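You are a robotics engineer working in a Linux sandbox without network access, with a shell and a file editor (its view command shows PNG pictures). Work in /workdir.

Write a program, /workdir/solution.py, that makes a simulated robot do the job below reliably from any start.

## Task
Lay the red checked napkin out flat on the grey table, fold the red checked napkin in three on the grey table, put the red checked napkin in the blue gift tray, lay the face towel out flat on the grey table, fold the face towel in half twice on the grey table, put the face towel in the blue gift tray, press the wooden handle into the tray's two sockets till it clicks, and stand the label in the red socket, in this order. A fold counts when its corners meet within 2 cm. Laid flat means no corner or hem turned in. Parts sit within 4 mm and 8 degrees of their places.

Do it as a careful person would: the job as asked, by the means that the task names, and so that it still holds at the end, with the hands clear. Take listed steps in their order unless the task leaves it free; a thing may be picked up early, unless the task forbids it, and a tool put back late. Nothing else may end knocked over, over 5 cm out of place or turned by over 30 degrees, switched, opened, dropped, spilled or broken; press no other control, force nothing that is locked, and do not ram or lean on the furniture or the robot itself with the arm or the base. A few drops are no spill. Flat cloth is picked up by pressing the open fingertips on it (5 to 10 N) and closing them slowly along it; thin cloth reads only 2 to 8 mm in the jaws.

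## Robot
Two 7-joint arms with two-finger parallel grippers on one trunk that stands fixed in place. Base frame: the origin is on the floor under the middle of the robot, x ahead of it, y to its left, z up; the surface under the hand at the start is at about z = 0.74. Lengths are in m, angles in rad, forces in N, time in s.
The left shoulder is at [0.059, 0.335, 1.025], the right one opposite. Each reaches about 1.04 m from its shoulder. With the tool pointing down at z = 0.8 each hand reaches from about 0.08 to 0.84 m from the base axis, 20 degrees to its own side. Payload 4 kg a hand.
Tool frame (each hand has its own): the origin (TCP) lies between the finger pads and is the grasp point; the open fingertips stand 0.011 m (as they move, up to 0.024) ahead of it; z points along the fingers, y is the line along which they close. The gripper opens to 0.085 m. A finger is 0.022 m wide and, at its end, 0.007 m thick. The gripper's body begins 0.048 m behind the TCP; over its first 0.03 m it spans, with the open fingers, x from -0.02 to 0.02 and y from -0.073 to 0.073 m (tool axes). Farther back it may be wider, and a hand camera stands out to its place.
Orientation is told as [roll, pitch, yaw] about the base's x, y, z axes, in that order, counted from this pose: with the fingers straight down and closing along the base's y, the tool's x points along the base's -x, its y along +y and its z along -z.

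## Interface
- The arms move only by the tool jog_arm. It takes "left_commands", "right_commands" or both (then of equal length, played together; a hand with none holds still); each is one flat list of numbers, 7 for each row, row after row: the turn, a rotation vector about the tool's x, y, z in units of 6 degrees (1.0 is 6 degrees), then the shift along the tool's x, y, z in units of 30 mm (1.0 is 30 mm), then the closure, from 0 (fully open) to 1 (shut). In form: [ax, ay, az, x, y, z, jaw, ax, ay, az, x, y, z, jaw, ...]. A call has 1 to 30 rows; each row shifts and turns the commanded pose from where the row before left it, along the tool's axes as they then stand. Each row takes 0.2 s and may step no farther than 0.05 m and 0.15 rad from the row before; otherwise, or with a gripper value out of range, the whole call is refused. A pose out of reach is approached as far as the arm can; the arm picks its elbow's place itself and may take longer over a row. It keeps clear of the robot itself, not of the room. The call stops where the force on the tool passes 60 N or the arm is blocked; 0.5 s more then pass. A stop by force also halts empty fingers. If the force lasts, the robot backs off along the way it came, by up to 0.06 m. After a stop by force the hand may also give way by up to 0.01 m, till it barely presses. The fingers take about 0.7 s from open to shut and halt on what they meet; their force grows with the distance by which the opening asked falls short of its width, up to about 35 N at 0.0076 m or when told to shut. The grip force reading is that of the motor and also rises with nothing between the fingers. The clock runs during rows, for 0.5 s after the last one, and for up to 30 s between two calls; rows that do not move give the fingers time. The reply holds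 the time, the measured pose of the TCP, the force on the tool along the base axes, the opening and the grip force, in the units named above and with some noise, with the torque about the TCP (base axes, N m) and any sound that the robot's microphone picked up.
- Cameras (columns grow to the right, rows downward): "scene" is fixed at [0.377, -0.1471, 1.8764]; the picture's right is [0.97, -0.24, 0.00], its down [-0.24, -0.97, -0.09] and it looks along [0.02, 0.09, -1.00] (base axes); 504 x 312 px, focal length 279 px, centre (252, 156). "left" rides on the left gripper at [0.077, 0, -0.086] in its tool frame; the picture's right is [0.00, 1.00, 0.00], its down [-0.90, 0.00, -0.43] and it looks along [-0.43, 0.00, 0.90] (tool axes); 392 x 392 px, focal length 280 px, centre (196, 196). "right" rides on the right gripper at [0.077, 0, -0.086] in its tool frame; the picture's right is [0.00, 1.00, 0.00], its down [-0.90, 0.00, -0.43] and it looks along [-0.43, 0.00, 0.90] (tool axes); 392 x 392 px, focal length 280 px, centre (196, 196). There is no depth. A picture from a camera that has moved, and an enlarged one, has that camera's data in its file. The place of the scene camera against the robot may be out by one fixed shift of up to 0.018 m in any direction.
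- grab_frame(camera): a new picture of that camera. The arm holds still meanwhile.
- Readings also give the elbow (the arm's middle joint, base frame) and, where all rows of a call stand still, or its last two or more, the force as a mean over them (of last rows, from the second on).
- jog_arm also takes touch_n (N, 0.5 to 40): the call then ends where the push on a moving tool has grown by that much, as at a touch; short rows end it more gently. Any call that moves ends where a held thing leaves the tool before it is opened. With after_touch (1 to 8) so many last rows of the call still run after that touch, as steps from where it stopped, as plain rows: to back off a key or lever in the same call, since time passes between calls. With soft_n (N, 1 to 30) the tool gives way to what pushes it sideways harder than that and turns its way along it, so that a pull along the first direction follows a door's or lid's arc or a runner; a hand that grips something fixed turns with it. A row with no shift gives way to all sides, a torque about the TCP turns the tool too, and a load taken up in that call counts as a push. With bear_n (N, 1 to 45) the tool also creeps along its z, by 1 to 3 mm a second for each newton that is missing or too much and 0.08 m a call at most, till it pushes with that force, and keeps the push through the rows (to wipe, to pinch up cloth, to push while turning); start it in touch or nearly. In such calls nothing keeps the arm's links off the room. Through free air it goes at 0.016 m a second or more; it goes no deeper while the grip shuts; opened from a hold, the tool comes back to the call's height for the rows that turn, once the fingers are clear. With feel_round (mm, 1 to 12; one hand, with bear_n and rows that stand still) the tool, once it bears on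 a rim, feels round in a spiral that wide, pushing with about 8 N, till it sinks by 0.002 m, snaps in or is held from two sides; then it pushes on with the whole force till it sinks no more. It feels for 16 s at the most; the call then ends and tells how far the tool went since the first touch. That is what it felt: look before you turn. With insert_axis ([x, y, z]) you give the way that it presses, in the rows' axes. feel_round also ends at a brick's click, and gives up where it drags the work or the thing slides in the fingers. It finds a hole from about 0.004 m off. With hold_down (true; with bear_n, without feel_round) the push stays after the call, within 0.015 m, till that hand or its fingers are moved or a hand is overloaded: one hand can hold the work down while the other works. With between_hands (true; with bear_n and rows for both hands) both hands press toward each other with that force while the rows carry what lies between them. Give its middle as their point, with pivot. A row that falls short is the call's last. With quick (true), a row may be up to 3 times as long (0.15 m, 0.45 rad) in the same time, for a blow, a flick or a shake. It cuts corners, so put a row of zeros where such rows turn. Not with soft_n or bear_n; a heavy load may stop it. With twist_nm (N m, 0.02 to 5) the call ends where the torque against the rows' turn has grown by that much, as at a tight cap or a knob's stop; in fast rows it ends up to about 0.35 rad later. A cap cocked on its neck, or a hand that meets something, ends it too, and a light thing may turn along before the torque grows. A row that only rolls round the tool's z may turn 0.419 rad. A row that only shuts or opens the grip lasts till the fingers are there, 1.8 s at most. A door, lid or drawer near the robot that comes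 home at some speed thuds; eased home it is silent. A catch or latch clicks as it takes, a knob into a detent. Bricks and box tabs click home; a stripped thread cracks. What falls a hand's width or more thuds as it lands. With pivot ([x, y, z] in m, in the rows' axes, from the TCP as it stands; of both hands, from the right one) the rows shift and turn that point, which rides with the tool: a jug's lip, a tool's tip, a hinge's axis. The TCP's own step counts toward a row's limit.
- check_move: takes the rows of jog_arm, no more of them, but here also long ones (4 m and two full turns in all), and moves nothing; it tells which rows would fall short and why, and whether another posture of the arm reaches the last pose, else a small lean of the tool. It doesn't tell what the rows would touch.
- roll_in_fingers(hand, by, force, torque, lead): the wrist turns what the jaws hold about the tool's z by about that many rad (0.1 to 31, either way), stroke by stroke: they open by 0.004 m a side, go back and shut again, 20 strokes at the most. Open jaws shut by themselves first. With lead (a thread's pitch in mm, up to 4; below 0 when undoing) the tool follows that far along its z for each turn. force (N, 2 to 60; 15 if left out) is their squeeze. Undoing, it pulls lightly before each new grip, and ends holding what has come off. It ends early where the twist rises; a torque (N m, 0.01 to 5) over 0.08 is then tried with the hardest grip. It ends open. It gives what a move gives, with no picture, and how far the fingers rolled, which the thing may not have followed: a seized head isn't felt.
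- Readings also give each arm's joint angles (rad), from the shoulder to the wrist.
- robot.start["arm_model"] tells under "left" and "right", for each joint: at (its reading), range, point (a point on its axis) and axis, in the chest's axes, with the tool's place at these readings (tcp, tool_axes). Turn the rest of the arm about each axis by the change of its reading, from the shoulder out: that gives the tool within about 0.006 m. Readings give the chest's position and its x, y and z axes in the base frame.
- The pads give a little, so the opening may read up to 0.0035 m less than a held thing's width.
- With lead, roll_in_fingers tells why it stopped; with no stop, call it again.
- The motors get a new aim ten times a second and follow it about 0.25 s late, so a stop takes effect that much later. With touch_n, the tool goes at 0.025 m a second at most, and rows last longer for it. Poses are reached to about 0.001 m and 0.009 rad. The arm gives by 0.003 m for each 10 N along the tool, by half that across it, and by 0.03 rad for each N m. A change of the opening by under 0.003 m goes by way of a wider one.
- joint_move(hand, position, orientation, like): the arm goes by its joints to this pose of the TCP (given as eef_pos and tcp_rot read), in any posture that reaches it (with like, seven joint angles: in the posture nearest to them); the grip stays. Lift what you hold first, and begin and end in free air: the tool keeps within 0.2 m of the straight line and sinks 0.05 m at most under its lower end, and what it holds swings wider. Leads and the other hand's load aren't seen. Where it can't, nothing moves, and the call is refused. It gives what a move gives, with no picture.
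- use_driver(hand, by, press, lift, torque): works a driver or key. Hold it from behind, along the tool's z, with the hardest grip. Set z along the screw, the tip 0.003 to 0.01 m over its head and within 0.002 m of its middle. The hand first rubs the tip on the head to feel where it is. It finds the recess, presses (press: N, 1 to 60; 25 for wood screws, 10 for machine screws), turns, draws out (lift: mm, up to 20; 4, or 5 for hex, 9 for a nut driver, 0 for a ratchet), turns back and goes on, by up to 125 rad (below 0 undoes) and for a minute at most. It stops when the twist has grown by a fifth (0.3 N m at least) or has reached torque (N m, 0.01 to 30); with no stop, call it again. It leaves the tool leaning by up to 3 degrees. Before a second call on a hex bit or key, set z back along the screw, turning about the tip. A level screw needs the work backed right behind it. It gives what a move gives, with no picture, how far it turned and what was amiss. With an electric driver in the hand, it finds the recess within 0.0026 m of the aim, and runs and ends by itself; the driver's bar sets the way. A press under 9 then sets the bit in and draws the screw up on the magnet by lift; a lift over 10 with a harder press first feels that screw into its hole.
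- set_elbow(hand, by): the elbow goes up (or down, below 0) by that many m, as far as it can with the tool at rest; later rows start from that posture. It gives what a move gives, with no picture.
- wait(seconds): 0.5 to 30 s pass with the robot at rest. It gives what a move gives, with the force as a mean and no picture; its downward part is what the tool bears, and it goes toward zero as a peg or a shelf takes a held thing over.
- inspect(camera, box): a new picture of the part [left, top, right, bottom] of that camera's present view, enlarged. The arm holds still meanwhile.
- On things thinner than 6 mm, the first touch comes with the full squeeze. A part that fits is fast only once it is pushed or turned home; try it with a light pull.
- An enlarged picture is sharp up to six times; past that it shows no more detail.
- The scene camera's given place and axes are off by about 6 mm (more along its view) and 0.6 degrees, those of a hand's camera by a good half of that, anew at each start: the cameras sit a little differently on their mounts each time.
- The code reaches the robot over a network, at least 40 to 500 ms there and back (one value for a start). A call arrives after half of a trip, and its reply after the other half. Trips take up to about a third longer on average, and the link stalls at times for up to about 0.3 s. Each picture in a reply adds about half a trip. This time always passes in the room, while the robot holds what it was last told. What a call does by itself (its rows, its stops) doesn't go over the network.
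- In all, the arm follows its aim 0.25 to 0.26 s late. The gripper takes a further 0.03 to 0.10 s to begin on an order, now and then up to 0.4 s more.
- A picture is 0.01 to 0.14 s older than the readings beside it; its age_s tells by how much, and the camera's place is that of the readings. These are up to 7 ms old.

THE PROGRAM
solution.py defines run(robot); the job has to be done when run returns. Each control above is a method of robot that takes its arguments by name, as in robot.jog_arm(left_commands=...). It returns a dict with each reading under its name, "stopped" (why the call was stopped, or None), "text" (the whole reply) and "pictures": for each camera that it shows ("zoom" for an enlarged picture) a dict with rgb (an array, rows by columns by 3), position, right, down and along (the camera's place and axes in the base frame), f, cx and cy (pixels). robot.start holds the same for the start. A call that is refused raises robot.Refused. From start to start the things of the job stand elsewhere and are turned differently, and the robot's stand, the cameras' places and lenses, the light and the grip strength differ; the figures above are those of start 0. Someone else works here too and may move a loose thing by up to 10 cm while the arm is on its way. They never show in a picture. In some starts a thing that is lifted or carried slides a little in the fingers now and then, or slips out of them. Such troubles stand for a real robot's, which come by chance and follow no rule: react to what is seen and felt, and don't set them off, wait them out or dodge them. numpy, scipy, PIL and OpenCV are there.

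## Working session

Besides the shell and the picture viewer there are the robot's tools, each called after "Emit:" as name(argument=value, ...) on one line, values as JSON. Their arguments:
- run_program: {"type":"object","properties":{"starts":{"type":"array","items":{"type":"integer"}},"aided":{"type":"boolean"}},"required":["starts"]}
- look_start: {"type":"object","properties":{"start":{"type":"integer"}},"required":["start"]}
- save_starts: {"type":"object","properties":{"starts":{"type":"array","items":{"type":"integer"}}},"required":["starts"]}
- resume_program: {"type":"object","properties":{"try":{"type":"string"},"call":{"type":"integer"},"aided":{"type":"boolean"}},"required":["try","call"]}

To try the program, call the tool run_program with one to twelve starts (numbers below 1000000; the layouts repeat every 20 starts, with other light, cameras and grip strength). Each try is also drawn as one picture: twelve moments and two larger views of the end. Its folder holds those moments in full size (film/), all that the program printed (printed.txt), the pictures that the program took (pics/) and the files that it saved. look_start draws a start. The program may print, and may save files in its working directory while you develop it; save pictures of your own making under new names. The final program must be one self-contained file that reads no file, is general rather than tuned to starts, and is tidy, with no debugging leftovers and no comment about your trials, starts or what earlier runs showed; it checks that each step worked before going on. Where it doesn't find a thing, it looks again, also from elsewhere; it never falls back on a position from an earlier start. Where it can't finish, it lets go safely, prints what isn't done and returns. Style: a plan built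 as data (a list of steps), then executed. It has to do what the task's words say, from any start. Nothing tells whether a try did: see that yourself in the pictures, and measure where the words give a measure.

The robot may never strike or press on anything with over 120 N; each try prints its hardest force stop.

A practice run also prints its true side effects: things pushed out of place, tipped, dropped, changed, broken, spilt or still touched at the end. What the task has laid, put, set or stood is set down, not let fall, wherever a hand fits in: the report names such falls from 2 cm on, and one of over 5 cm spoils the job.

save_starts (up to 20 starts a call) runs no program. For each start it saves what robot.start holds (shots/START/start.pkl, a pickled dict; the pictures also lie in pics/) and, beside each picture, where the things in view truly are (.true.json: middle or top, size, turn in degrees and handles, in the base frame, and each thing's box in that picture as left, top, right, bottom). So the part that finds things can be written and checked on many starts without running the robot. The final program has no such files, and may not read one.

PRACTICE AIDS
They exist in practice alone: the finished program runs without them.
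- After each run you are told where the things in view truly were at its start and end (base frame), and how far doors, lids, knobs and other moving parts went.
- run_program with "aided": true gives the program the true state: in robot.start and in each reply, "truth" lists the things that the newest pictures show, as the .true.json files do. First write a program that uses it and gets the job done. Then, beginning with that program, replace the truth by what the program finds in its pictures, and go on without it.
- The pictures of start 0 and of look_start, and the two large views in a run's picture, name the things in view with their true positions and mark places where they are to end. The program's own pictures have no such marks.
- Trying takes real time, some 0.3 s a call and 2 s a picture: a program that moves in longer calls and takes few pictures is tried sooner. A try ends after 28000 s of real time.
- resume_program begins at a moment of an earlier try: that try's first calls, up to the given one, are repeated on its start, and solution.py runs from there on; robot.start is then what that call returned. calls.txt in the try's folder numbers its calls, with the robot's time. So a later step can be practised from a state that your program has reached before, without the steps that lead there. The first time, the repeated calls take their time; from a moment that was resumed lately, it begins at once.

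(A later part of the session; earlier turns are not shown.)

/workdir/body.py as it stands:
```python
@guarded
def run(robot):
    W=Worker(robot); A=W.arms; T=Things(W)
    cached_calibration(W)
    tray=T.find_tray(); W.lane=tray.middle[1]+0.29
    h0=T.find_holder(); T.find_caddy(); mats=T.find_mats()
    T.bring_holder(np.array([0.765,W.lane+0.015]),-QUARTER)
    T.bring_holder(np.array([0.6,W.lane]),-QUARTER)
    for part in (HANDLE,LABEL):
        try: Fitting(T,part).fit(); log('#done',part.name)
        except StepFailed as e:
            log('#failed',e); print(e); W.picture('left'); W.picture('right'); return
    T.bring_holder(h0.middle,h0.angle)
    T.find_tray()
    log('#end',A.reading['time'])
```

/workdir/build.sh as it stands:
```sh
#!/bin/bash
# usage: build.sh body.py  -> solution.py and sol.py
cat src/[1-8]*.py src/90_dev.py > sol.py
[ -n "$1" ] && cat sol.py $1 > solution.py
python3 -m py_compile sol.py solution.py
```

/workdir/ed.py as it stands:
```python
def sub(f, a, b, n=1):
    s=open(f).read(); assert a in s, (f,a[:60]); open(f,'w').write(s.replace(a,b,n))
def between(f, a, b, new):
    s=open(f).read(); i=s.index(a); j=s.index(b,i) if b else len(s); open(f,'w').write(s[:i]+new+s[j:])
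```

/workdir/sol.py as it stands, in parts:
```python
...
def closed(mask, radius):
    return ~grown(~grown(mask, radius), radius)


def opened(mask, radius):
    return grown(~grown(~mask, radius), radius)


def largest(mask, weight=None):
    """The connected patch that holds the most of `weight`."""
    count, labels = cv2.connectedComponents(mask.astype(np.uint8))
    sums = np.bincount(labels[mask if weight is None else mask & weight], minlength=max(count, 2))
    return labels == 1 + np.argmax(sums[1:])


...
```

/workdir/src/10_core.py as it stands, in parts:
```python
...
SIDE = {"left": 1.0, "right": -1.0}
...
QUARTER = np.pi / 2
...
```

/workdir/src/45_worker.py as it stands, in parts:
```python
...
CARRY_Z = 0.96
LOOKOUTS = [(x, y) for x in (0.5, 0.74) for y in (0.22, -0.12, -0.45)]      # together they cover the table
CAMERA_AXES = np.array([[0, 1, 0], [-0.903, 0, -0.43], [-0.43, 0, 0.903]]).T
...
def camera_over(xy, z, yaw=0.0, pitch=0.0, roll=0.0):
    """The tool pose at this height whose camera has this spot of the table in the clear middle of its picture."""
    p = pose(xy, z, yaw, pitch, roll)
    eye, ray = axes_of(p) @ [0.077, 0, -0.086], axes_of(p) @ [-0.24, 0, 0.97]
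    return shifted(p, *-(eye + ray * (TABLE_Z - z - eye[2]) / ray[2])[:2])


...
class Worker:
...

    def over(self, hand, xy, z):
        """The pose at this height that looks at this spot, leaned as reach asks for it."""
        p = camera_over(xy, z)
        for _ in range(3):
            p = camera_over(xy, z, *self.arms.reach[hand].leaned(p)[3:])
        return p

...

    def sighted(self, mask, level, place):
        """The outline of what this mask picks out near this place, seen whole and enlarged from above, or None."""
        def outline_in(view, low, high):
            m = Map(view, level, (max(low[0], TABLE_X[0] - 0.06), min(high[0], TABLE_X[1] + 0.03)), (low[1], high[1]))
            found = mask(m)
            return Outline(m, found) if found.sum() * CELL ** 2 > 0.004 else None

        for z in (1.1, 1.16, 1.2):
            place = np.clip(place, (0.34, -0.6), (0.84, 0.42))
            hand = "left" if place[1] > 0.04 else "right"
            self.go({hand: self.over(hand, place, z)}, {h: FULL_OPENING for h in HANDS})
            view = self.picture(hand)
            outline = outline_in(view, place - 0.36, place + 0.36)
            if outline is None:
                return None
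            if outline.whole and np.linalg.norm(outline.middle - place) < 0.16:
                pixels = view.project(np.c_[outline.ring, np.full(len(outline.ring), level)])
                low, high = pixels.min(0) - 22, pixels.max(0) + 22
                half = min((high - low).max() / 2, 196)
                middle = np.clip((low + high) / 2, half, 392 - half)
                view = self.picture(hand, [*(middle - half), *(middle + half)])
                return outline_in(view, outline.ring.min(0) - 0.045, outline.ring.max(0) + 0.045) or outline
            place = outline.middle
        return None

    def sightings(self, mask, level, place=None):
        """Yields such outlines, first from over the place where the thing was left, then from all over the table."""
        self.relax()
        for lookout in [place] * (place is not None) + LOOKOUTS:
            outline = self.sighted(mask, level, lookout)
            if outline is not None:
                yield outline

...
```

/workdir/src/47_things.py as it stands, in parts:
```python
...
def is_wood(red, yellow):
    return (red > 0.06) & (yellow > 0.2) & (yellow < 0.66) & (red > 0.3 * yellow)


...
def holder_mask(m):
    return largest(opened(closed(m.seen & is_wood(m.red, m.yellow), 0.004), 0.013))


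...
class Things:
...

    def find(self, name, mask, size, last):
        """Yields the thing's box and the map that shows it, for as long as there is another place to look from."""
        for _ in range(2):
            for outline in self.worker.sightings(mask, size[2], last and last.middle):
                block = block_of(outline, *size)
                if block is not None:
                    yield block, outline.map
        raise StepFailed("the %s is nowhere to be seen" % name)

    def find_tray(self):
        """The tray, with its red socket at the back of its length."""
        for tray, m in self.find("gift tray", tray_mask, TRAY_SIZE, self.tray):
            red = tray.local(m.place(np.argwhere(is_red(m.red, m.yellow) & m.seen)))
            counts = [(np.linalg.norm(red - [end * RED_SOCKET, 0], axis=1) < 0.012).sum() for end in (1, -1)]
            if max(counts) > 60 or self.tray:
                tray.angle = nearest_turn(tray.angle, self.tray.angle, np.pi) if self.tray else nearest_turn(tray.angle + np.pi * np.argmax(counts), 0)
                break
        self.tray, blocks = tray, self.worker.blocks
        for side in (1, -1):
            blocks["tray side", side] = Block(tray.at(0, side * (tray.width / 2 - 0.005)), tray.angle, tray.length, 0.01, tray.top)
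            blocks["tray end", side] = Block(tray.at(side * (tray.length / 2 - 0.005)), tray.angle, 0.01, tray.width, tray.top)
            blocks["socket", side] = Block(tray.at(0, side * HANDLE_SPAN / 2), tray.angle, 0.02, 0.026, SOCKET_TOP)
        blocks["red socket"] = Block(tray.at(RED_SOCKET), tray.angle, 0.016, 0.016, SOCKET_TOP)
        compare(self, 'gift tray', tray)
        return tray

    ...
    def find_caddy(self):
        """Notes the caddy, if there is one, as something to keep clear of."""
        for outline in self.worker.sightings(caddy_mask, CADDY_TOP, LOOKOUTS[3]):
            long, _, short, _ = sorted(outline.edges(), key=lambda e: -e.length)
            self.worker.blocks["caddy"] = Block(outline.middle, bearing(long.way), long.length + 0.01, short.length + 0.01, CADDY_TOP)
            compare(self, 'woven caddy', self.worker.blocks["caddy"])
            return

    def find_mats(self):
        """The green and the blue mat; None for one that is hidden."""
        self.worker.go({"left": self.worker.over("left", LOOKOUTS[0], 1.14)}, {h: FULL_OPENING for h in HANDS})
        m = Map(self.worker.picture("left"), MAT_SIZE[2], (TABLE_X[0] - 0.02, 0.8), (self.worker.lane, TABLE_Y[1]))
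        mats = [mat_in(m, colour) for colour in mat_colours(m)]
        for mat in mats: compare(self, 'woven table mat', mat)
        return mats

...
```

View /workdir/tmp/m.png

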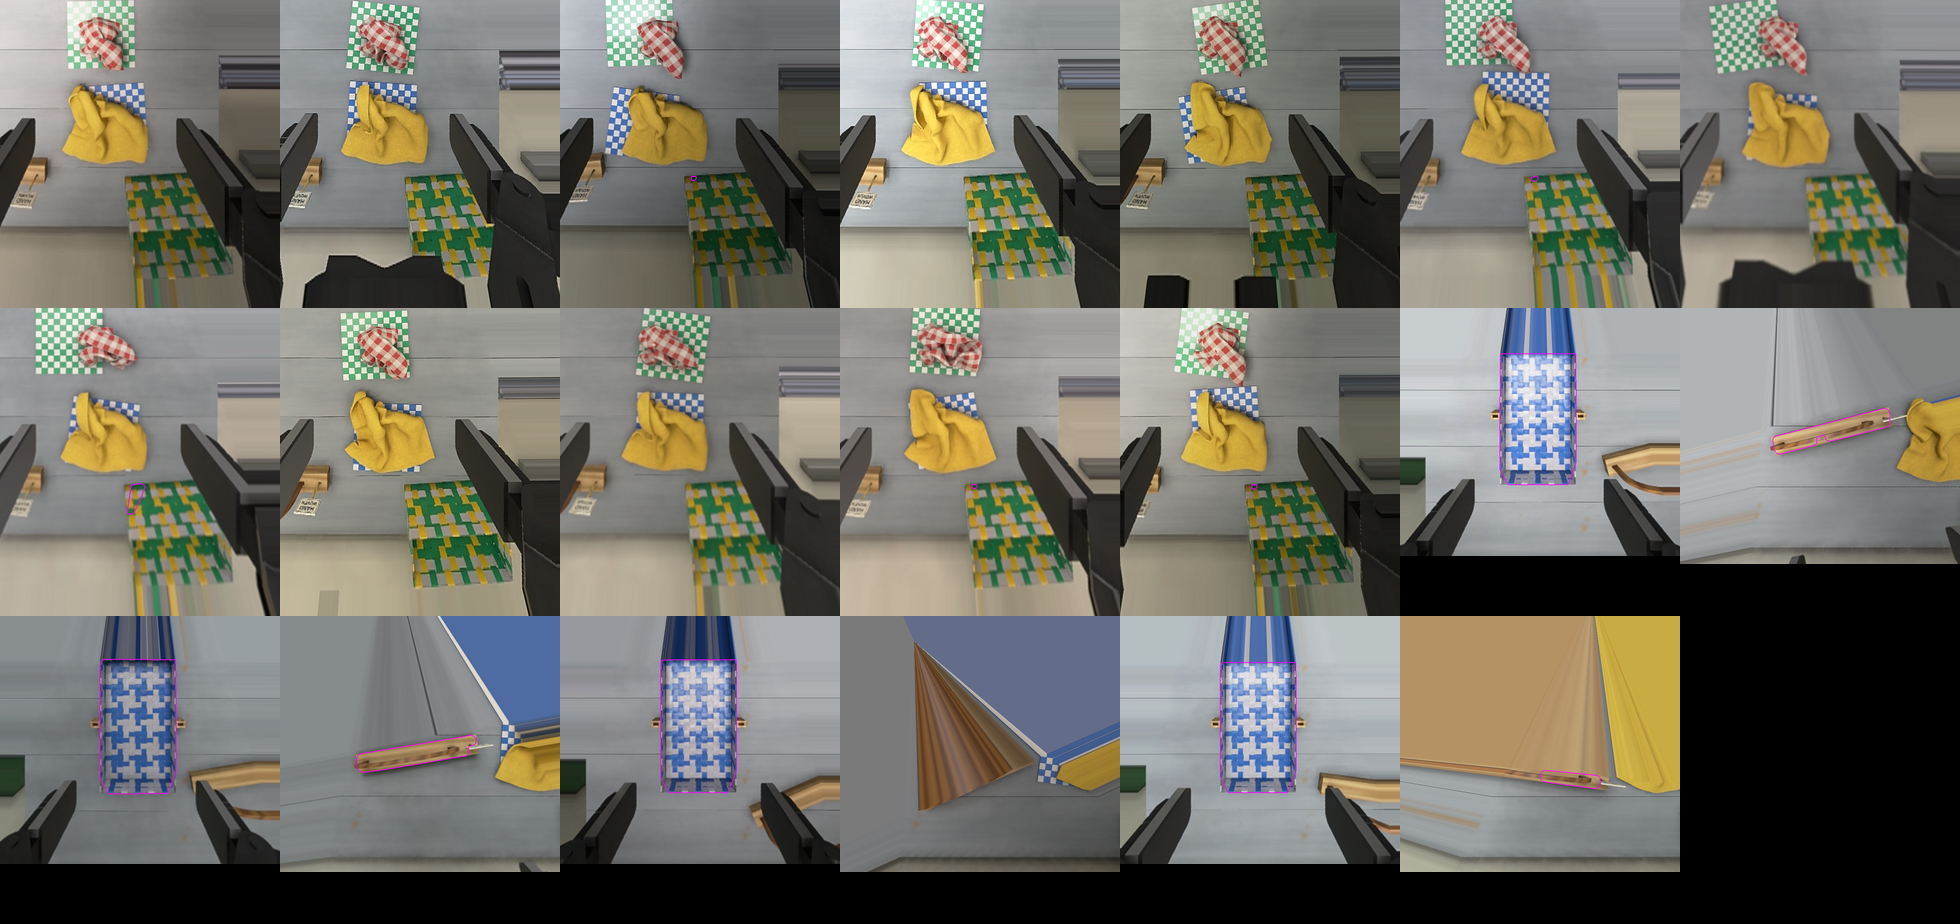

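```bash
cd /workdir; cat > p1.py <<'E'
from ed import *
f='src/45_worker.py'
sub(f,'def over(self, hand, xy, z):','def over(self, hand, xy, z, turn=0.0):')
sub(f,'p = camera_over(xy, z)\n','p = camera_over(xy, z, SIDE[hand] * turn)\n')
sub(f,'def sighted(self, mask, level, place):','def sighted(self, mask, level, place, turn):')
sub(f,'self.over(hand, place, z)','self.over(hand, place, z, turn)')
sub(f,'def sightings(self, mask, level, place=None):','def sightings(self, mask, level, place=None, turn=0.0):')
sub(f,'self.sighted(mask, level, lookout)','self.sighted(mask, level, lookout, turn)')
sub(f,'for y in (0.22, -0.12, -0.45)]','for y in (-0.12, 0.22, -0.45)]')
f='src/47_things.py'
sub(f,'''    return largest(opened(closed(m.seen & is_wood(m.red, m.yellow), 0.004), 0.013))''','''    return largest(closed(opened(closed(m.seen & is_wood(m.red, m.yellow), 0.004), 0.013), 0.02))''')
sub(f,'def find(self, name, mask, size, last):','def find(self, name, mask, size, last, turn=0.0):')
sub(f,'last and last.middle)','last and last.middle, turn)')
sub(f,'TRAY_SIZE, self.tray):','TRAY_SIZE, self.tray, QUARTER):')
sub(f,'CADDY_TOP, LOOKOUTS[3])','CADDY_TOP, LOOKOUTS[4])')
sub(f,'"left", LOOKOUTS[0], 1.14','"left", LOOKOUTS[1], 1.14')
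E
python3 p1.py; ./build.sh body.py; python3 mock.py 0 runs/018_start0/v001.pkl; tail -5 /tmp/mock/log.txt
```

```text
CRASH sol.StepFailed: the gift tray is nowhere to be seen
                   ~~~~~~~~~^^^^^^^^^^^^^^^^^^^^^^^^^^^^^^^^^^^^^^^^^^^^^^^^^^^^^^^
  File "solution.py", line 841, in find
    raise StepFailed("the %s is nowhere to be seen" % name)
sol.StepFailed: the gift tray is nowhere to be seen
```

Emit:
run_program(starts=[0,2,5,7,9,11], aided=true)

```text
start 0: the program ran to its end; ended at 90 s after 60 calls; force stops 0; side effects: none; picture: runs/026_start0/film.png
truly, at the start (base frame, m): red checked napkin middle [0.412, 0.218, 0.767]; grey table top [0.605, -0.1, 0.74], turned -90.0 degrees; blue gift tray top [0.5, -0.415, 0.743], turned -90.0 degrees; face towel middle [0.636, 0.221, 0.76]; label middle [0.584, 0.062, 0.79], turned -76.0 degrees; tray handle middle [0.62, -0.093, 0.819], turned -76.0 degrees; woven table mat middle [0.394, 0.215, 0.741], turned -89.0 degrees; woven table mat middle [0.631, 0.247, 0.741], turned -86.0 degrees; trimmings holder middle [0.617, -0.069, 0.752], turned -76.0 degrees; gift tray middle [0.492, -0.415, 0.769], turned -90.0 degrees
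truly, at the end (base frame, m): red checked napkin middle [0.412, 0.218, 0.767]; grey table top [0.605, -0.1, 0.74], turned -90.0 degrees; blue gift tray top [0.5, -0.415, 0.743], turned -90.0 degrees; face towel middle [0.636, 0.221, 0.76]; label middle [0.734, 0.03, 0.79], turned -78.0 degrees; tray handle middle [0.771, -0.123, 0.818], turned -79.0 degrees; trimmings holder middle [0.761, -0.101, 0.752], turned -79.0 degrees; woven table mat middle [0.394, 0.215, 0.741], turned -89.0 degrees; gift tray middle [0.492, -0.415, 0.769], turned -90.0 degrees; woven table mat middle [0.631, 0.247, 0.741], turned -86.0 degrees
CRASH <run_path>.StepFailed: the holder does not slide to where it should

start 2: the program ran to its end; ended at 127 s after 89 calls; force stops 0; side effects: none; picture: runs/026_start2/film.png
truly, at the start (base frame, m): red checked napkin middle [0.416, 0.217, 0.766]; grey table top [0.605, -0.1, 0.74], turned -90.0 degrees; blue gift tray top [0.5, -0.415, 0.743], turned -90.0 degrees; face towel middle [0.637, 0.221, 0.759]; label middle [0.664, 0.01, 0.79], turned -66.0 degrees; tray handle middle [0.725, -0.136, 0.819], turned -66.0 degrees; gift tray middle [0.492, -0.415, 0.769], turned -90.0 degrees; woven table mat middle [0.387, 0.156, 0.741], turned -88.0 degrees; trimmings holder middle [0.719, -0.113, 0.752], turned -66.0 degrees; woven table mat middle [0.649, 0.163, 0.741], turned -98.0 degrees
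truly, at the end (base frame, m): red checked napkin middle [0.416, 0.217, 0.766]; grey table top [0.605, -0.1, 0.74], turned -90.0 degrees; blue gift tray top [0.5, -0.415, 0.743], turned -90.0 degrees; face towel middle [0.637, 0.221, 0.759]; label middle [0.729, 0.025, 0.79], turned -77.0 degrees; tray handle middle [0.773, -0.125, 0.818], turned -77.0 degrees; trimmings holder middle [0.762, -0.104, 0.752], turned -77.0 degrees; woven table mat middle [0.649, 0.163, 0.741], turned -98.0 degrees; gift tray middle [0.492, -0.415, 0.769], turned -90.0 degrees; woven table mat middle [0.387, 0.156, 0.741], turned -88.0 degrees
CRASH <run_path>.StepFailed: the holder does not slide to where it should

start 5: the program ran to its end; ended at 200 s after 126 calls; force stops 0; side effects: none; picture: runs/026_start5/film.png
truly, at the start (base frame, m): red checked napkin middle [0.413, 0.225, 0.768]; grey table top [0.605, -0.1, 0.74], turned -90.0 degrees; blue gift tray top [0.5, -0.415, 0.743], turned -90.0 degrees; face towel middle [0.636, 0.222, 0.76]; label middle [0.663, 0.043, 0.79], turned -114.0 degrees; tray handle middle [0.597, -0.102, 0.819], turned -114.0 degrees; trimmings holder middle [0.609, -0.081, 0.752], turned -114.0 degrees; gift tray middle [0.492, -0.415, 0.769], turned -90.0 degrees; woven table mat middle [0.383, 0.155, 0.741], turned -89.0 degrees; woven table mat middle [0.595, 0.257, 0.741], turned -91.0 degrees
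truly, at the end (base frame, m): red checked napkin middle [0.413, 0.225, 0.768]; grey table top [0.605, -0.1, 0.74], turned -90.0 degrees; blue gift tray top [0.5, -0.415, 0.743], turned -90.0 degrees; face towel middle [0.636, 0.222, 0.76]; label middle [0.669, 0.017, 0.79], turned -106.0 degrees; tray handle middle [0.671, -0.142, 0.818], turned -91.0 degrees; trimmings holder middle [0.666, -0.117, 0.752], turned -91.0 degrees; gift tray middle [0.492, -0.415, 0.769], turned -90.0 degrees; woven table mat middle [0.383, 0.155, 0.741], turned -89.0 degrees; woven table mat middle [0.595, 0.257, 0.741], turned -91.0 degrees
CRASH <run_path>.StepFailed: the holder does not slide to where it should

start 7: the program ran to its end; ended at 165 s after 95 calls; force stops 0; side effects: none; picture: runs/026_start7/film.png
truly, at the start (base frame, m): red checked napkin middle [0.401, 0.225, 0.764]; grey table top [0.605, -0.1, 0.74], turned -90.0 degrees; blue gift tray top [0.5, -0.415, 0.743], turned -90.0 degrees; face towel middle [0.636, 0.224, 0.762]; label middle [0.648, 0.065, 0.79], turned -92.0 degrees; tray handle middle [0.638, -0.094, 0.819], turned -92.0 degrees; trimmings holder middle [0.642, -0.07, 0.752], turned -92.0 degrees; woven table mat middle [0.387, 0.127, 0.741], turned -90.0 degrees; gift tray middle [0.492, -0.415, 0.769], turned -90.0 degrees; woven table mat middle [0.651, 0.221, 0.741], turned -98.0 degrees
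truly, at the end (base frame, m): red checked napkin middle [0.401, 0.225, 0.764]; grey table top [0.605, -0.1, 0.74], turned -90.0 degrees; blue gift tray top [0.5, -0.415, 0.743], turned -90.0 degrees; face towel middle [0.636, 0.224, 0.762]; label middle [0.71, 0.03, 0.79], turned -116.0 degrees; tray handle middle [0.715, -0.13, 0.818], turned -89.0 degrees; trimmings holder middle [0.709, -0.106, 0.752], turned -89.0 degrees; woven table mat middle [0.387, 0.127, 0.741], turned -90.0 degrees; gift tray middle [0.492, -0.415, 0.769], turned -90.0 degrees; woven table mat middle [0.651, 0.221, 0.741], turned -98.0 degrees
CRASH <run_path>.StepFailed: the holder does not slide to where it should

start 9: the program ran to its end; ended at 142 s after 86 calls; force stops 0; side effects: none; picture: runs/026_start9/film.png
truly, at the start (base frame, m): red checked napkin middle [0.409, 0.225, 0.765]; grey table top [0.605, -0.1, 0.74], turned -90.0 degrees; blue gift tray top [0.5, -0.415, 0.743], turned -90.0 degrees; face towel middle [0.636, 0.224, 0.762]; label middle [0.52, 0.059, 0.79], turned -75.0 degrees; tray handle middle [0.559, -0.095, 0.819], turned -75.0 degrees; woven table mat middle [0.403, 0.247, 0.741], turned -97.0 degrees; woven table mat middle [0.633, 0.237, 0.741], turned -92.0 degrees; trimmings holder middle [0.556, -0.071, 0.752], turned -75.0 degrees; gift tray middle [0.492, -0.415, 0.769], turned -90.0 degrees; woven caddy middle [0.84, 0.39, 0.795], turned -86.0 degrees
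truly, at the end (base frame, m): red checked napkin middle [0.409, 0.225, 0.765]; grey table top [0.605, -0.1, 0.74], turned -90.0 degrees; blue gift tray top [0.5, -0.415, 0.743], turned -90.0 degrees; face towel middle [0.636, 0.224, 0.762]; label middle [0.748, 0.021, 0.79], turned -75.0 degrees; tray handle middle [0.756, -0.137, 0.818], turned -90.0 degrees; trimmings holder middle [0.75, -0.113, 0.752], turned -90.0 degrees; gift tray middle [0.492, -0.415, 0.769], turned -90.0 degrees; woven table mat middle [0.633, 0.237, 0.741], turned -92.0 degrees; woven table mat middle [0.403, 0.247, 0.741], turned -97.0 degrees
CRASH <run_path>.StepFailed: the holder does not slide to where it should

start 11: the program ran to its end; ended at 98 s after 66 calls; force stops 0; side effects: none; picture: runs/026_start11/film.png
truly, at the start (base frame, m): red checked napkin middle [0.412, 0.22, 0.769]; grey table top [0.605, -0.1, 0.74], turned -90.0 degrees; blue gift tray top [0.5, -0.415, 0.743], turned -90.0 degrees; face towel middle [0.636, 0.224, 0.762]; label middle [0.628, 0.027, 0.79], turned -95.0 degrees; tray handle middle [0.611, -0.131, 0.819], turned -95.0 degrees; woven table mat middle [0.393, 0.189, 0.741], turned -97.0 degrees; gift tray middle [0.492, -0.415, 0.769], turned -90.0 degrees; woven table mat middle [0.618, 0.228, 0.741], turned -86.0 degrees; trimmings holder middle [0.616, -0.107, 0.752], turned -95.0 degrees
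truly, at the end (base frame, m): red checked napkin middle [0.412, 0.22, 0.769]; grey table top [0.605, -0.1, 0.74], turned -90.0 degrees; blue gift tray top [0.5, -0.415, 0.743], turned -90.0 degrees; face towel middle [0.636, 0.224, 0.762]; label middle [0.772, 0.027, 0.79], turned -49.0 degrees; tray handle middle [0.86, -0.171, 0.743], turned -94.0 degrees; trimmings holder middle [0.765, -0.112, 0.752], turned -94.0 degrees; gift tray middle [0.492, -0.415, 0.769], turned -90.0 degrees; woven table mat middle [0.393, 0.189, 0.741], turned -97.0 degrees; woven table mat middle [0.618, 0.228, 0.741], turned -86.0 degrees
CRASH <run_path>.StepFailed: the holder does not slide to where it should
```

```bash
cd /workdir; for k in 0 9 11 5; do echo == $k; cut -c1-200 runs/026_start$k/log.txt | grep -v "^ *File\|^    " | head -42; done
```

```text
== 0
   12 block [0.4932, -0.4167] -179.9592 0.3676 0.1926
   12 cmp gift tray [0.4932, -0.4167] 0.0 err [-6.3, -1.7] 0.0 0.358 0.2
   19 block [0.6393, -0.1563] -75.9839 0.1312 0.0456
   30 block [0.6181, -0.0709] 104.2389 0.3133 0.0475
   31 arch -0.1346 0.0939
   31 cmp trimmings holder [0.6181, -0.0709] -75.8 err [1.1, -1.9] 0.2 0.313 0.05
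   42 cmp woven caddy [0.8006, 0.3907] no truth
   45 cmp woven table mat [0.3876, 0.2173] 1.0 err [-6.4, 2.3] 0.0 0.19 0.19
   45 cmp woven table mat [0.6328, 0.2467] 5.0 err [1.8, -0.3] 1.0 0.19 0.19
   53 block [0.6237, -0.07] 105.6693 0.3126 0.0583
   53 cmp trimmings holder [0.6237, -0.07] -74.3 err [6.7, -1.0] 1.7 0.313 0.05
   63 pressed right t 35.3 p [0.613, -0.073, 0.779, 0.277, -0.651, 0.0] err [-0.5, -0.1, 2.0, 0.0, 0.0, 0.0] F [-3.3, -0.7, 6.7] open 0.0857 q [0.2, 0.9, -0.5, 1.9, 2.2, 0.5, 1.0]  
   69 dragged right t 39.1 p [0.758, -0.112, 0.769, 0.005, -0.651, -0.007] err [-0.1, 0.1, 0.0, 0.0, 0.0, 0.0] F [-0.7, 0.5, 0.0] open 0.0851 q [0.2, 1.0, -0.3, 1.4, 1.5, 0.5, 1.5]  
   78 block [0.707, -0.0753] -70.865 0.3094 0.0475
   78 cmp trimmings holder [0.707, -0.0753] -70.9 err [0.0, -1.3] 0.1 0.313 0.05
   86 pressed right t 49.4 p [0.696, -0.079, 0.779, 0.328, -0.654, 0.0] err [-0.4, -0.3, 2.3, 0.0, 0.0, 0.0] F [-2.8, -2.1, 7.7] open 0.0858 q [-0.0, 1.1, -0.7, 1.7, 1.9, 0.6, 1.5]  
   91 dragged right t 52.0 p [0.749, -0.111, 0.779, -0.003, -0.648, 0.0] err [-0.4, 0.2, 1.0, 0.0, 0.0, 0.0] F [-2.4, 1.2, 3.2] open 0.0853 q [0.0, 1.1, -0.7, 1.5, 1.7, 0.7, 1.5]  
   99 block [0.729, -0.0853] -73.8537 0.3098 0.0474
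   99 cmp trimmings holder [0.729, -0.0853] -73.9 err [-0.0, -0.3] 0.1 0.313 0.05
  107 pressed right t 62.2 p [0.718, -0.089, 0.779, 0.281, -0.656, 0.0] err [-0.5, -0.3, 1.9, 0.0, 0.0, 0.0] F [-3.2, -2.0, 6.2] open 0.0857 q [-0.1, 1.1, -0.8, 1.6, 1.9, 0.6, 1.6]  
  112 dragged right t 64.6 p [0.751, -0.111, 0.779, 0.002, -0.654, 0.004] err [-0.5, 0.1, 1.2, 0.0, 0.0, 0.0] F [-3.1, 0.6, 4.1] open 0.0857 q [0.0, 1.1, -0.7, 1.5, 1.7, 0.7, 1.5]  
  122 block [0.7524, -0.099] -78.1265 0.31 0.0473
  122 cmp trimmings holder [0.7524, -0.099] -78.1 err [-0.6, -1.0] -0.1 0.313 0.05
  129 pressed right t 74.5 p [0.74, -0.103, 0.779, 0.202, -0.649, 0.0] err [-0.4, -0.1, 2.2, 0.0, 0.0, 0.0] F [-3.0, -1.0, 7.4] open 0.0855 q [-0.1, 1.2, -0.9, 1.5, 1.8, 0.7, 1.7]  
  133 dragged right t 76.6 p [0.752, -0.111, 0.779, -0.004, -0.649, 0.005] err [-0.3, 0.0, 1.9, 0.0, 0.0, 0.0] F [-2.1, 0.3, 6.4] open 0.0855 q [-0.0, 1.2, -0.8, 1.4, 1.8, 0.8, 1.5]  
  141 block [0.7597, -0.1018] 100.5831 0.31 0.0473
  141 cmp trimmings holder [0.7597, -0.1018] -79.4 err [-0.3, -0.8] -0.4 0.313 0.05
  148 pressed right t 86.4 p [0.745, -0.104, 0.779, 0.185, -0.649, -0.004] err [-0.6, -0.1, 1.8, 0.0, 0.0, 0.0] F [-3.7, -0.4, 6.1] open 0.0854 q [-0.1, 1.2, -0.9, 1.5, 1.8, 0.7, 1.7]  
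  151 dragged right t 88.2 p [0.751, -0.11, 0.779, 0.007, -0.651, 0.0] err [-0.5, 0.0, 1.9, 0.0, 0.0, 0.0] F [-3.5, 0.3, 6.4] open 0.0854 q [-0.0, 1.2, -0.9, 1.4, 1.8, 0.8, 1.5]  
  154 Traceback (most recent call last):
<run_path>.StepFailed: the holder does not slide to where it should

== 9
   12 block [0.4995, -0.4155] 179.9739 0.3544 0.1942
   12 cmp gift tray [0.4995, -0.4155] -0.0 err [0.0, -0.5] -0.0 0.358 0.2
   19 block [0.5564, -0.0701] -74.8541 0.3107 0.0488
   19 arch -0.0897 0.136
   19 cmp trimmings holder [0.5564, -0.0701] -74.9 err [0.4, 0.9] 0.1 0.313 0.05
   31 cmp woven caddy [0.7999, 0.3926] no truth
   36 cmp woven table mat [0.403, 0.2492] -7.0 err [-0.0, 2.2] 0.0 0.19 0.19
   36 cmp woven table mat [0.6328, 0.2398] -1.0 err [-0.2, 2.8] 1.0 0.19 0.19
   43 block [0.5641, -0.0721] 106.2938 0.3149 0.0626
   43 cmp trimmings holder [0.5641, -0.0721] -73.7 err [8.1, -1.1] 1.3 0.313 0.05
   53 pressed right t 30.3 p [0.552, -0.076, 0.779, 0.284, -0.653, 0.0] err [-0.4, -0.3, 2.6, 0.0, 0.0, 0.0] F [-2.7, -1.8, 8.5] open 0.0852 q [0.0, 1.0, -0.8, 2.1, 2.2, 0.9, 1.0]  
   61 dragged right t 35.4 p [0.771, -0.109, 0.755, 0.004, -0.655, 0.0] err [-0.3, 0.1, 1.3, 0.0, 0.0, 0.0] F [-2.3, 0.7, 4.5] open 0.0851 q [0.1, 1.2, -0.7, 1.4, 1.7, 0.7, 1.5]  
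   70 block [0.676, -0.0861] -85.7839 0.3112 0.049
   70 cmp trimmings holder [0.676, -0.0861] -85.8 err [1.0, -0.1] 0.2 0.313 0.05
   79 pressed right t 46.1 p [0.663, -0.086, 0.779, 0.068, -0.649, 0.0] err [-0.2, 0.0, 1.9, 0.0, 0.0, 0.0] F [-1.5, 0.2, 6.2] open 0.0851 q [0.1, 1.0, -0.6, 1.7, 1.9, 0.7, 1.2]  
   83 dragged right t 48.9 p [0.75, -0.11, 0.779, -0.003, -0.647, 0.0] err [-0.3, 0.0, 0.9, 0.0, 0.0, 0.0] F [-1.8, 0.3, 2.9] open 0.0851 q [0.1, 1.1, -0.6, 1.5, 1.6, 0.6, 1.5]  
   91 block [0.7295, -0.0974] -83.1271 0.3108 0.0486
   91 cmp trimmings holder [0.7295, -0.0974] -83.1 err [0.5, 0.6] -0.1 0.313 0.05
  100 pressed right t 59.4 p [0.717, -0.099, 0.779, 0.118, -0.653, 0.0] err [-0.4, -0.2, 2.0, 0.0, 0.0, 0.0] F [-3.0, -1.6, 6.7] open 0.0855 q [0.1, 1.0, -0.6, 1.6, 1.8, 0.6, 1.4]  
  103 dragged right t 61.2 p [0.749, -0.111, 0.779, 0.001, -0.647, 0.0] err [-0.5, 0.0, 1.1, 0.0, 0.0, 0.0] F [-3.6, 0.3, 3.6] open 0.0853 q [0.1, 1.1, -0.6, 1.5, 1.6, 0.6, 1.5]  
  113 block [0.761, -0.1093] -89.2762 0.3108 0.0483
  113 cmp trimmings holder [0.761, -0.1093] -89.3 err [1.0, -0.3] -0.3 0.313 0.05
  118 block [0.7608, -0.1092] -89.321 0.3107 0.0483
  118 cmp trimmings holder [0.7608, -0.1092] -89.3 err [0.8, -0.2] -0.3 0.313 0.05
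  126 pressed right t 73.3 p [0.748, -0.109, 0.779, 0.007, -0.655, 0.0] err [-0.4, -0.2, 2.0, 0.0, 0.0, 0.0] F [-3.0, -1.1, 6.5] open 0.0855 q [0.1, 1.0, -0.5, 1.5, 1.6, 0.6, 1.5]  
  132 dragged right t 77.5 p [0.628, -0.126, 0.755, -0.011, -0.684, 0.005] err [1.7, 0.1, 5.7, 0.0, 0.0, 0.0] F [11.2, 0.7, 18.9] open 0.0855 q [0.1, 1.0, -0.5, 1.9, 2.1, 0.8, 0.8]  
  142 block [0.7141, -0.1135] -87.9144 0.3108 0.0486
  142 cmp trimmings holder [0.7141, -0.1135] -87.9 err [1.1, 0.5] 0.1 0.313 0.05
  150 pressed right t 88.9 p [0.689, -0.114, 0.772, 0.047, -0.622, -0.009] err [0.0, 0.2, 1.1, 0.0, 0.0, 0.0] F [0.1, 1.1, 3.8] open 0.0856 q [0.1, 1.0, -0.6, 1.7, 1.8, 0.6, 1.3]  
  154 dragged right t 92.2 p [0.611, -0.124, 0.755, 0.002, -0.658, 0.004] err [2.2, 0.1, 6.2, 0.0, 0.0, 0.0] F [14.4, 0.8, 20.6] open 0.0856 q [0.1, 1.0, -0.6, 2.0, 2.1, 0.8, 0.9]  
  163 block [0.7214, -0.1135] -88.895 0.3104 0.0488
  163 cmp trimmings holder [0.7214, -0.1135] -88.9 err [0.4, 0.5] 0.1 0.313 0.05
  172 pressed right t 103.5 p [0.695, -0.113, 0.771, 0.026, -0.619, -0.014] err [-0.4, -0.1, 2.2, 0.0, 0.0, 0.0] F [-2.8, -0.6, 7.4] open 0.0855 q [0.1, 1.0, -0.6, 1.6, 1.8, 0.7, 1.3]  
  176 dragged right t 107.0 p [0.612, -0.125, 0.755, -0.007, -0.655, 0.007] err [2.2, 0.2, 7.1, 0.0, 0.0, 0.0] F [14.7, 1.2, 23.7] open 0.086 q [0.1, 1.0, -0.6, 1.9, 2.1, 0.8, 0.9]  
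  188 block [0.7292, -0.1131] -90.1592 0.311 0.0487
  188 cmp trimmings holder [0.7292, -0.1131] -90.2 err [0.2, -0.1] -0.2 0.313 0.05
  194 pressed right t 120.1 p [0.701, -0.111, 0.77, 0.016, -0.609, -0.017] err [-0.5, -0.0, 2.0, 0.0, 0.0, 0.0] F [-3.1, -0.2, 6.6] open 0.0858 q [0.1, 1.0, -0.5, 1.6, 1.7, 0.6, 1.4]  
  199 dragged right t 123.8 p [0.614, -0.123, 0.755, -0.012, -0.651, 0.005] err [2.4, 0.1, 7.9, 0.0, 0.0, 0.0] F [16.1, 0.5, 26.4] open 0.0858 q [0.1, 1.0, -0.5, 1.9, 2.1, 0.7, 0.8]  
  209 block [0.7366, -0.1126] -91.1307 0.3109 0.0487
  209 cmp trimmings holder [0.7366, -0.1126] -91.1 err [0.6, -0.6] -0.1 0.313 0.05
  216 pressed right t 137.0 p [0.71, -0.111, 0.757, 0.006, -0.605, -0.023] err [-0.1, -0.0, -0.1, 0.0, 0.0, 0.0] F [-0.5, -0.1, -0.4] open 0.0854 q [0.4, 1.0, -0.0, 1.6, 1.4, 0.3, 1.4]  
  219 dragged right t 140.8 p [0.618, -0.123, 0.754, -0.012, -0.666, 0.012] err [3.3, 0.2, 9.8, -0.0, 0.0, 0.0] F [21.9, 1.5, 32.5] open 0.0864 q [0.4, 0.9, -0.2, 1.9, 2.2, 0.5, 0.6]  
== 11
   13 block [0.4886, -0.413] 178.4905 0.3767 0.1998
   19 block [0.5666, 0.2127] 95.4462 0.1663 0.0845
   26 block [0.5006, -0.4158] 179.8028 0.3529 0.1965
   26 cmp gift tray [0.5006, -0.4158] -0.2 err [1.1, -0.7] -0.2 0.358 0.2
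   33 block [0.6162, -0.1175] -95.9133 0.2918 0.0478
   45 block [0.6164, -0.1085] 84.6577 0.3113 0.0473
   45 arch -0.1349 0.0908
   45 cmp trimmings holder [0.6164, -0.1085] -95.3 err [0.4, -1.5] -0.3 0.313 0.05
   56 cmp woven caddy [0.8006, 0.3907] no truth
   60 cmp woven table mat [0.3945, 0.1901] -7.0 err [1.5, 1.1] 0.0 0.19 0.19
   60 cmp woven table mat [0.6208, 0.2304] 5.0 err [2.8, 2.4] 1.0 0.19 0.19
   68 block [0.6242, -0.1101] -94.7672 0.3091 0.0623
   68 cmp trimmings holder [0.6242, -0.1101] -94.8 err [8.2, -3.1] 0.2 0.313 0.05
   78 pressed right t 39.8 p [0.614, -0.109, 0.779, -0.078, -0.653, 0.0] err [-0.7, -0.1, 2.6, 0.0, 0.0, 0.0] F [-4.5, -0.5, 8.8] open 0.0859 q [0.3, 0.9, -0.4, 1.9, 1.9, 0.7, 0.9]  
   85 dragged right t 43.8 p [0.762, -0.111, 0.764, -0.001, -0.648, 0.003] err [-0.1, 0.2, -0.2, 0.0, 0.0, 0.0] F [-0.4, 1.1, -0.8] open 0.085 q [0.2, 1.1, -0.4, 1.4, 1.5, 0.5, 1.5]  
   94 block [0.6716, -0.1088] 82.5989 0.3109 0.0475
   94 cmp trimmings holder [0.6716, -0.1088] -97.4 err [0.6, -0.8] -0.4 0.313 0.05
  102 pressed right t 54.9 p [0.658, -0.105, 0.779, -0.129, -0.651, 0.0] err [-0.5, 0.0, 1.9, 0.0, 0.0, 0.0] F [-3.6, 0.1, 6.2] open 0.085 q [0.4, 0.9, -0.2, 1.7, 1.6, 0.5, 1.0]  
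  108 dragged right t 57.7 p [0.749, -0.109, 0.779, -0.002, -0.651, 0.003] err [0.0, -0.0, 0.4, 0.0, 0.0, 0.0] F [0.0, -0.1, 1.4] open 0.085 q [0.3, 1.0, -0.2, 1.5, 1.4, 0.4, 1.5]  
  117 block [0.7197, -0.1108] -99.8847 0.3108 0.0474
  117 cmp trimmings holder [0.7197, -0.1108] -99.9 err [0.7, -0.8] 0.1 0.313 0.05
  126 pressed right t 68.2 p [0.707, -0.107, 0.779, -0.173, -0.655, 0.0] err [-0.5, -0.1, 2.3, 0.0, 0.0, 0.0] F [-3.4, -0.5, 7.8] open 0.0857 q [0.5, 0.9, -0.0, 1.6, 1.3, 0.4, 1.3]  
  130 dragged right t 70.0 p [0.75, -0.109, 0.779, 0.0, -0.647, -0.003] err [-0.1, -0.1, 0.0, 0.0, 0.0, 0.0] F [-1.0, -1.0, 0.1] open 0.0849 q [0.4, 1.0, -0.1, 1.5, 1.3, 0.3, 1.6]  
  139 block [0.7385, -0.1125] 77.9853 0.3109 0.0474
  139 cmp trimmings holder [0.7385, -0.1125] -102.0 err [0.5, -0.5] -0.0 0.313 0.05
  148 pressed right t 82.0 p [0.726, -0.109, 0.779, -0.215, -0.658, 0.002] err [-0.7, -0.1, 2.0, 0.0, 0.0, 0.0] F [-4.4, -0.9, 6.6] open 0.0856 q [0.5, 1.0, 0.1, 1.5, 1.1, 0.4, 1.4]  
  152 dragged right t 84.0 p [0.751, -0.11, 0.779, 0.0, -0.66, 0.0] err [-0.3, -0.0, 1.6, 0.0, 0.0, 0.0] F [-1.8, -0.2, 5.4] open 0.0851 q [0.4, 1.0, 0.0, 1.5, 1.2, 0.2, 1.6]  
  161 block [0.7558, -0.1135] 83.4304 0.3104 0.0474
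  161 cmp trimmings holder [0.7558, -0.1135] -96.6 err [-0.2, -0.5] -0.6 0.313 0.05
  169 pressed right t 94.1 p [0.742, -0.11, 0.779, -0.117, -0.647, 0.0] err [-0.7, 0.1, 2.2, 0.0, 0.0, 0.0] F [-4.5, 0.6, 7.3] open 0.0853 q [0.5, 1.0, 0.0, 1.5, 1.1, 0.3, 1.6]  
  172 dragged right t 95.7 p [0.752, -0.11, 0.779, -0.004, -0.651, -0.002] err [-0.2, -0.1, 2.4, 0.0, 0.0, 0.0] F [-1.5, -0.6, 8.1] open 0.0853 q [0.4, 1.0, 0.0, 1.5, 1.2, 0.3, 1.6]  
  174 Traceback (most recent call last):
<run_path>.StepFailed: the holder does not slide to where it should

== 5
   13 block [0.5001, -0.4173] -179.9063 0.3538 0.1934
   13 cmp gift tray [0.5001, -0.4173] 0.1 err [0.6, -2.4] 0.1 0.358 0.2
   26 block [0.6151, -0.0852] -113.3621 0.3087 0.0608
   26 arch -0.0894 0.1369
   26 cmp trimmings holder [0.6151, -0.0852] -113.4 err [6.1, -4.2] 0.6 0.313 0.05
   38 cmp woven caddy [0.8023, 0.3911] no truth
   43 cmp woven table mat [0.3852, 0.1535] 1.0 err [2.2, -1.5] 0.0 0.19 0.19
   43 cmp woven table mat [0.596, 0.2552] -1.0 err [1.0, -1.8] 0.0 0.19 0.19
   52 block [0.6125, -0.084] -113.1661 0.309 0.0556
   52 cmp trimmings holder [0.6125, -0.084] -113.2 err [3.5, -3.0] 0.8 0.313 0.05
   62 pressed right t 33.3 p [0.602, -0.079, 0.779, -0.403, -0.653, 0.0] err [-0.5, 0.1, 2.1, 0.0, 0.0, 0.0] F [-3.2, 0.7, 7.1] open 0.0855 q [0.8, 0.9, 0.1, 1.7, 1.1, 0.6, 1.0]  
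   70 dragged right t 37.5 p [0.758, -0.113, 0.769, -0.005, -0.651, 0.004] err [0.0, 0.1, -0.3, 0.0, 0.0, 0.0] F [0.1, 0.4, -1.0] open 0.0851 q [0.4, 1.0, -0.0, 1.4, 1.3, 0.3, 1.6]  
   79 block [0.7032, -0.078] 75.0732 0.0761 0.0501
   89 block [0.6897, -0.1263] -104.601 0.3104 0.0486
   89 cmp trimmings holder [0.6897, -0.1263] -104.6 err [-0.3, -1.3] 0.4 0.313 0.05
   99 pressed right t 54.4 p [0.677, -0.122, 0.779, -0.246, -0.651, -0.002] err [-0.6, 0.0, 2.4, 0.0, 0.0, 0.0] F [-4.2, 0.2, 8.1] open 0.0857 q [0.5, 0.9, -0.0, 1.6, 1.4, 0.5, 1.1]  
  103 dragged right t 57.0 p [0.75, -0.112, 0.779, 0.002, -0.649, 0.002] err [-0.3, 0.1, 0.9, 0.0, 0.0, 0.0] F [-2.2, 0.5, 3.0] open 0.0857 q [0.3, 1.0, -0.1, 1.5, 1.4, 0.3, 1.5]  
  112 block [0.7221, -0.1317] -105.2431 0.2922 0.0485
  123 block [0.7248, -0.1224] -105.3614 0.3115 0.0486
  123 cmp trimmings holder [0.7248, -0.1224] -105.4 err [-0.2, -1.4] -0.4 0.313 0.05
  132 pressed right t 73.6 p [0.715, -0.119, 0.779, -0.267, -0.655, 0.0] err [-0.1, 0.1, 1.8, 0.0, 0.0, 0.0] F [-1.0, 0.6, 6.1] open 0.0853 q [0.5, 1.0, 0.0, 1.5, 1.2, 0.5, 1.3]  
  137 dragged right t 76.2 p [0.75, -0.112, 0.779, -0.002, -0.651, 0.0] err [-0.6, -0.1, 1.7, 0.0, 0.0, 0.0] F [-3.8, -0.8, 5.8] open 0.0858 q [0.4, 1.0, -0.1, 1.5, 1.3, 0.3, 1.6]  
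  146 block [0.7489, -0.1223] -98.5351 0.3104 0.0485
  146 cmp trimmings holder [0.7489, -0.1223] -98.5 err [-0.1, -1.3] 0.5 0.313 0.05
  155 pressed right t 87.5 p [0.737, -0.12, 0.779, -0.145, -0.654, -0.002] err [-0.5, 0.0, 2.3, 0.0, 0.0, 0.0] F [-3.2, 0.3, 7.6] open 0.0856 q [0.4, 1.0, -0.0, 1.5, 1.2, 0.4, 1.4]  
  159 dragged right t 89.4 p [0.753, -0.114, 0.779, 0.002, -0.655, -0.002] err [-0.1, -0.0, 1.8, 0.0, 0.0, 0.0] F [-0.8, -0.1, 6.1] open 0.0856 q [0.4, 1.0, -0.0, 1.5, 1.3, 0.3, 1.6]  
  168 block [0.761, -0.1209] -95.299 0.3105 0.0484
  168 cmp trimmings holder [0.761, -0.1209] -95.3 err [0.0, -0.9] -0.3 0.313 0.05
  172 block [0.761, -0.1209] -95.3151 0.3103 0.0484
  172 cmp trimmings holder [0.761, -0.1209] -95.3 err [-0.0, -0.9] -0.3 0.313 0.05
  182 pressed right t 102.6 p [0.749, -0.117, 0.779, -0.091, -0.648, 0.0] err [-0.4, -0.0, 2.0, 0.0, 0.0, 0.0] F [-2.8, -0.2, 6.8] open 0.0855 q [0.4, 1.0, -0.1, 1.5, 1.3, 0.4, 1.5]  
  190 dragged right t 106.9 p [0.631, -0.127, 0.755, -0.012, -0.687, 0.005] err [2.1, 0.0, 6.4, -0.0, 0.0, 0.0] F [13.8, 0.2, 21.5] open 0.0855 q [0.4, 0.9, -0.1, 1.9, 2.2, 0.5, 0.5]  
  205 block [0.7286, -0.1202] -94.0955 0.3106 0.0485
  205 cmp trimmings holder [0.7286, -0.1202] -94.1 err [0.6, -1.2] -0.1 0.313 0.05
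  214 pressed right t 121.2 p [0.702, -0.117, 0.771, -0.054, -0.613, -0.005] err [-0.5, -0.2, 1.9, 0.0, 0.0, 0.0] F [-3.2, -1.3, 6.3] open 0.0854 q [0.5, 0.9, 0.2, 1.6, 1.1, 0.2, 1.5]  
  219 dragged right t 125.0 p [0.611, -0.126, 0.754, -0.017, -0.642, 0.023] err [2.6, -0.0, 8.2, 0.0, 0.0, 0.0] F [17.3, -0.1, 27.4] open 0.0867 q [1.1, 1.0, 0.8, 2.0, 0.9, -0.4, 1.5]  
  221 STOP stopped in row 3 (right hand): the held thing left the tool; the comma [] {'right': [0.579, -0.125, 0.76, 0.007, -0.608, 0.003]}
  233 block [0.7361, -0.1186] -93.6516 0.3101 0.0485
  233 cmp trimmings holder [0.7361, -0.1186] -93.7 err [0.1, -1.6] 0.3 0.313 0.05
  241 pressed right t 139.5 p [0.724, -0.119, 0.779, -0.068, -0.652, 0.0] err [-0.4, 0.1, 2.2, 0.0, 0.0, 0.0] F [-3.0, 0.5, 7.5] open 0.0855 q [0.6, 0.9, 0.2, 1.6, 1.1, 0.2, 1.5]  
  247 dragged right t 143.3 p [0.611, -0.129, 0.755, -0.002, -0.66, 0.0] err [0.8, -0.0, 2.5, 0.0, 0.0, 0.0] F [5.3, -0.3, 8.4] open 0.0851 q [1.1, 1.1, 0.9, 2.0, 0.8, -0.4, 1.5]  
  256 block [0.6834, -0.1357] -86.2445 0.2711 0.0485
```

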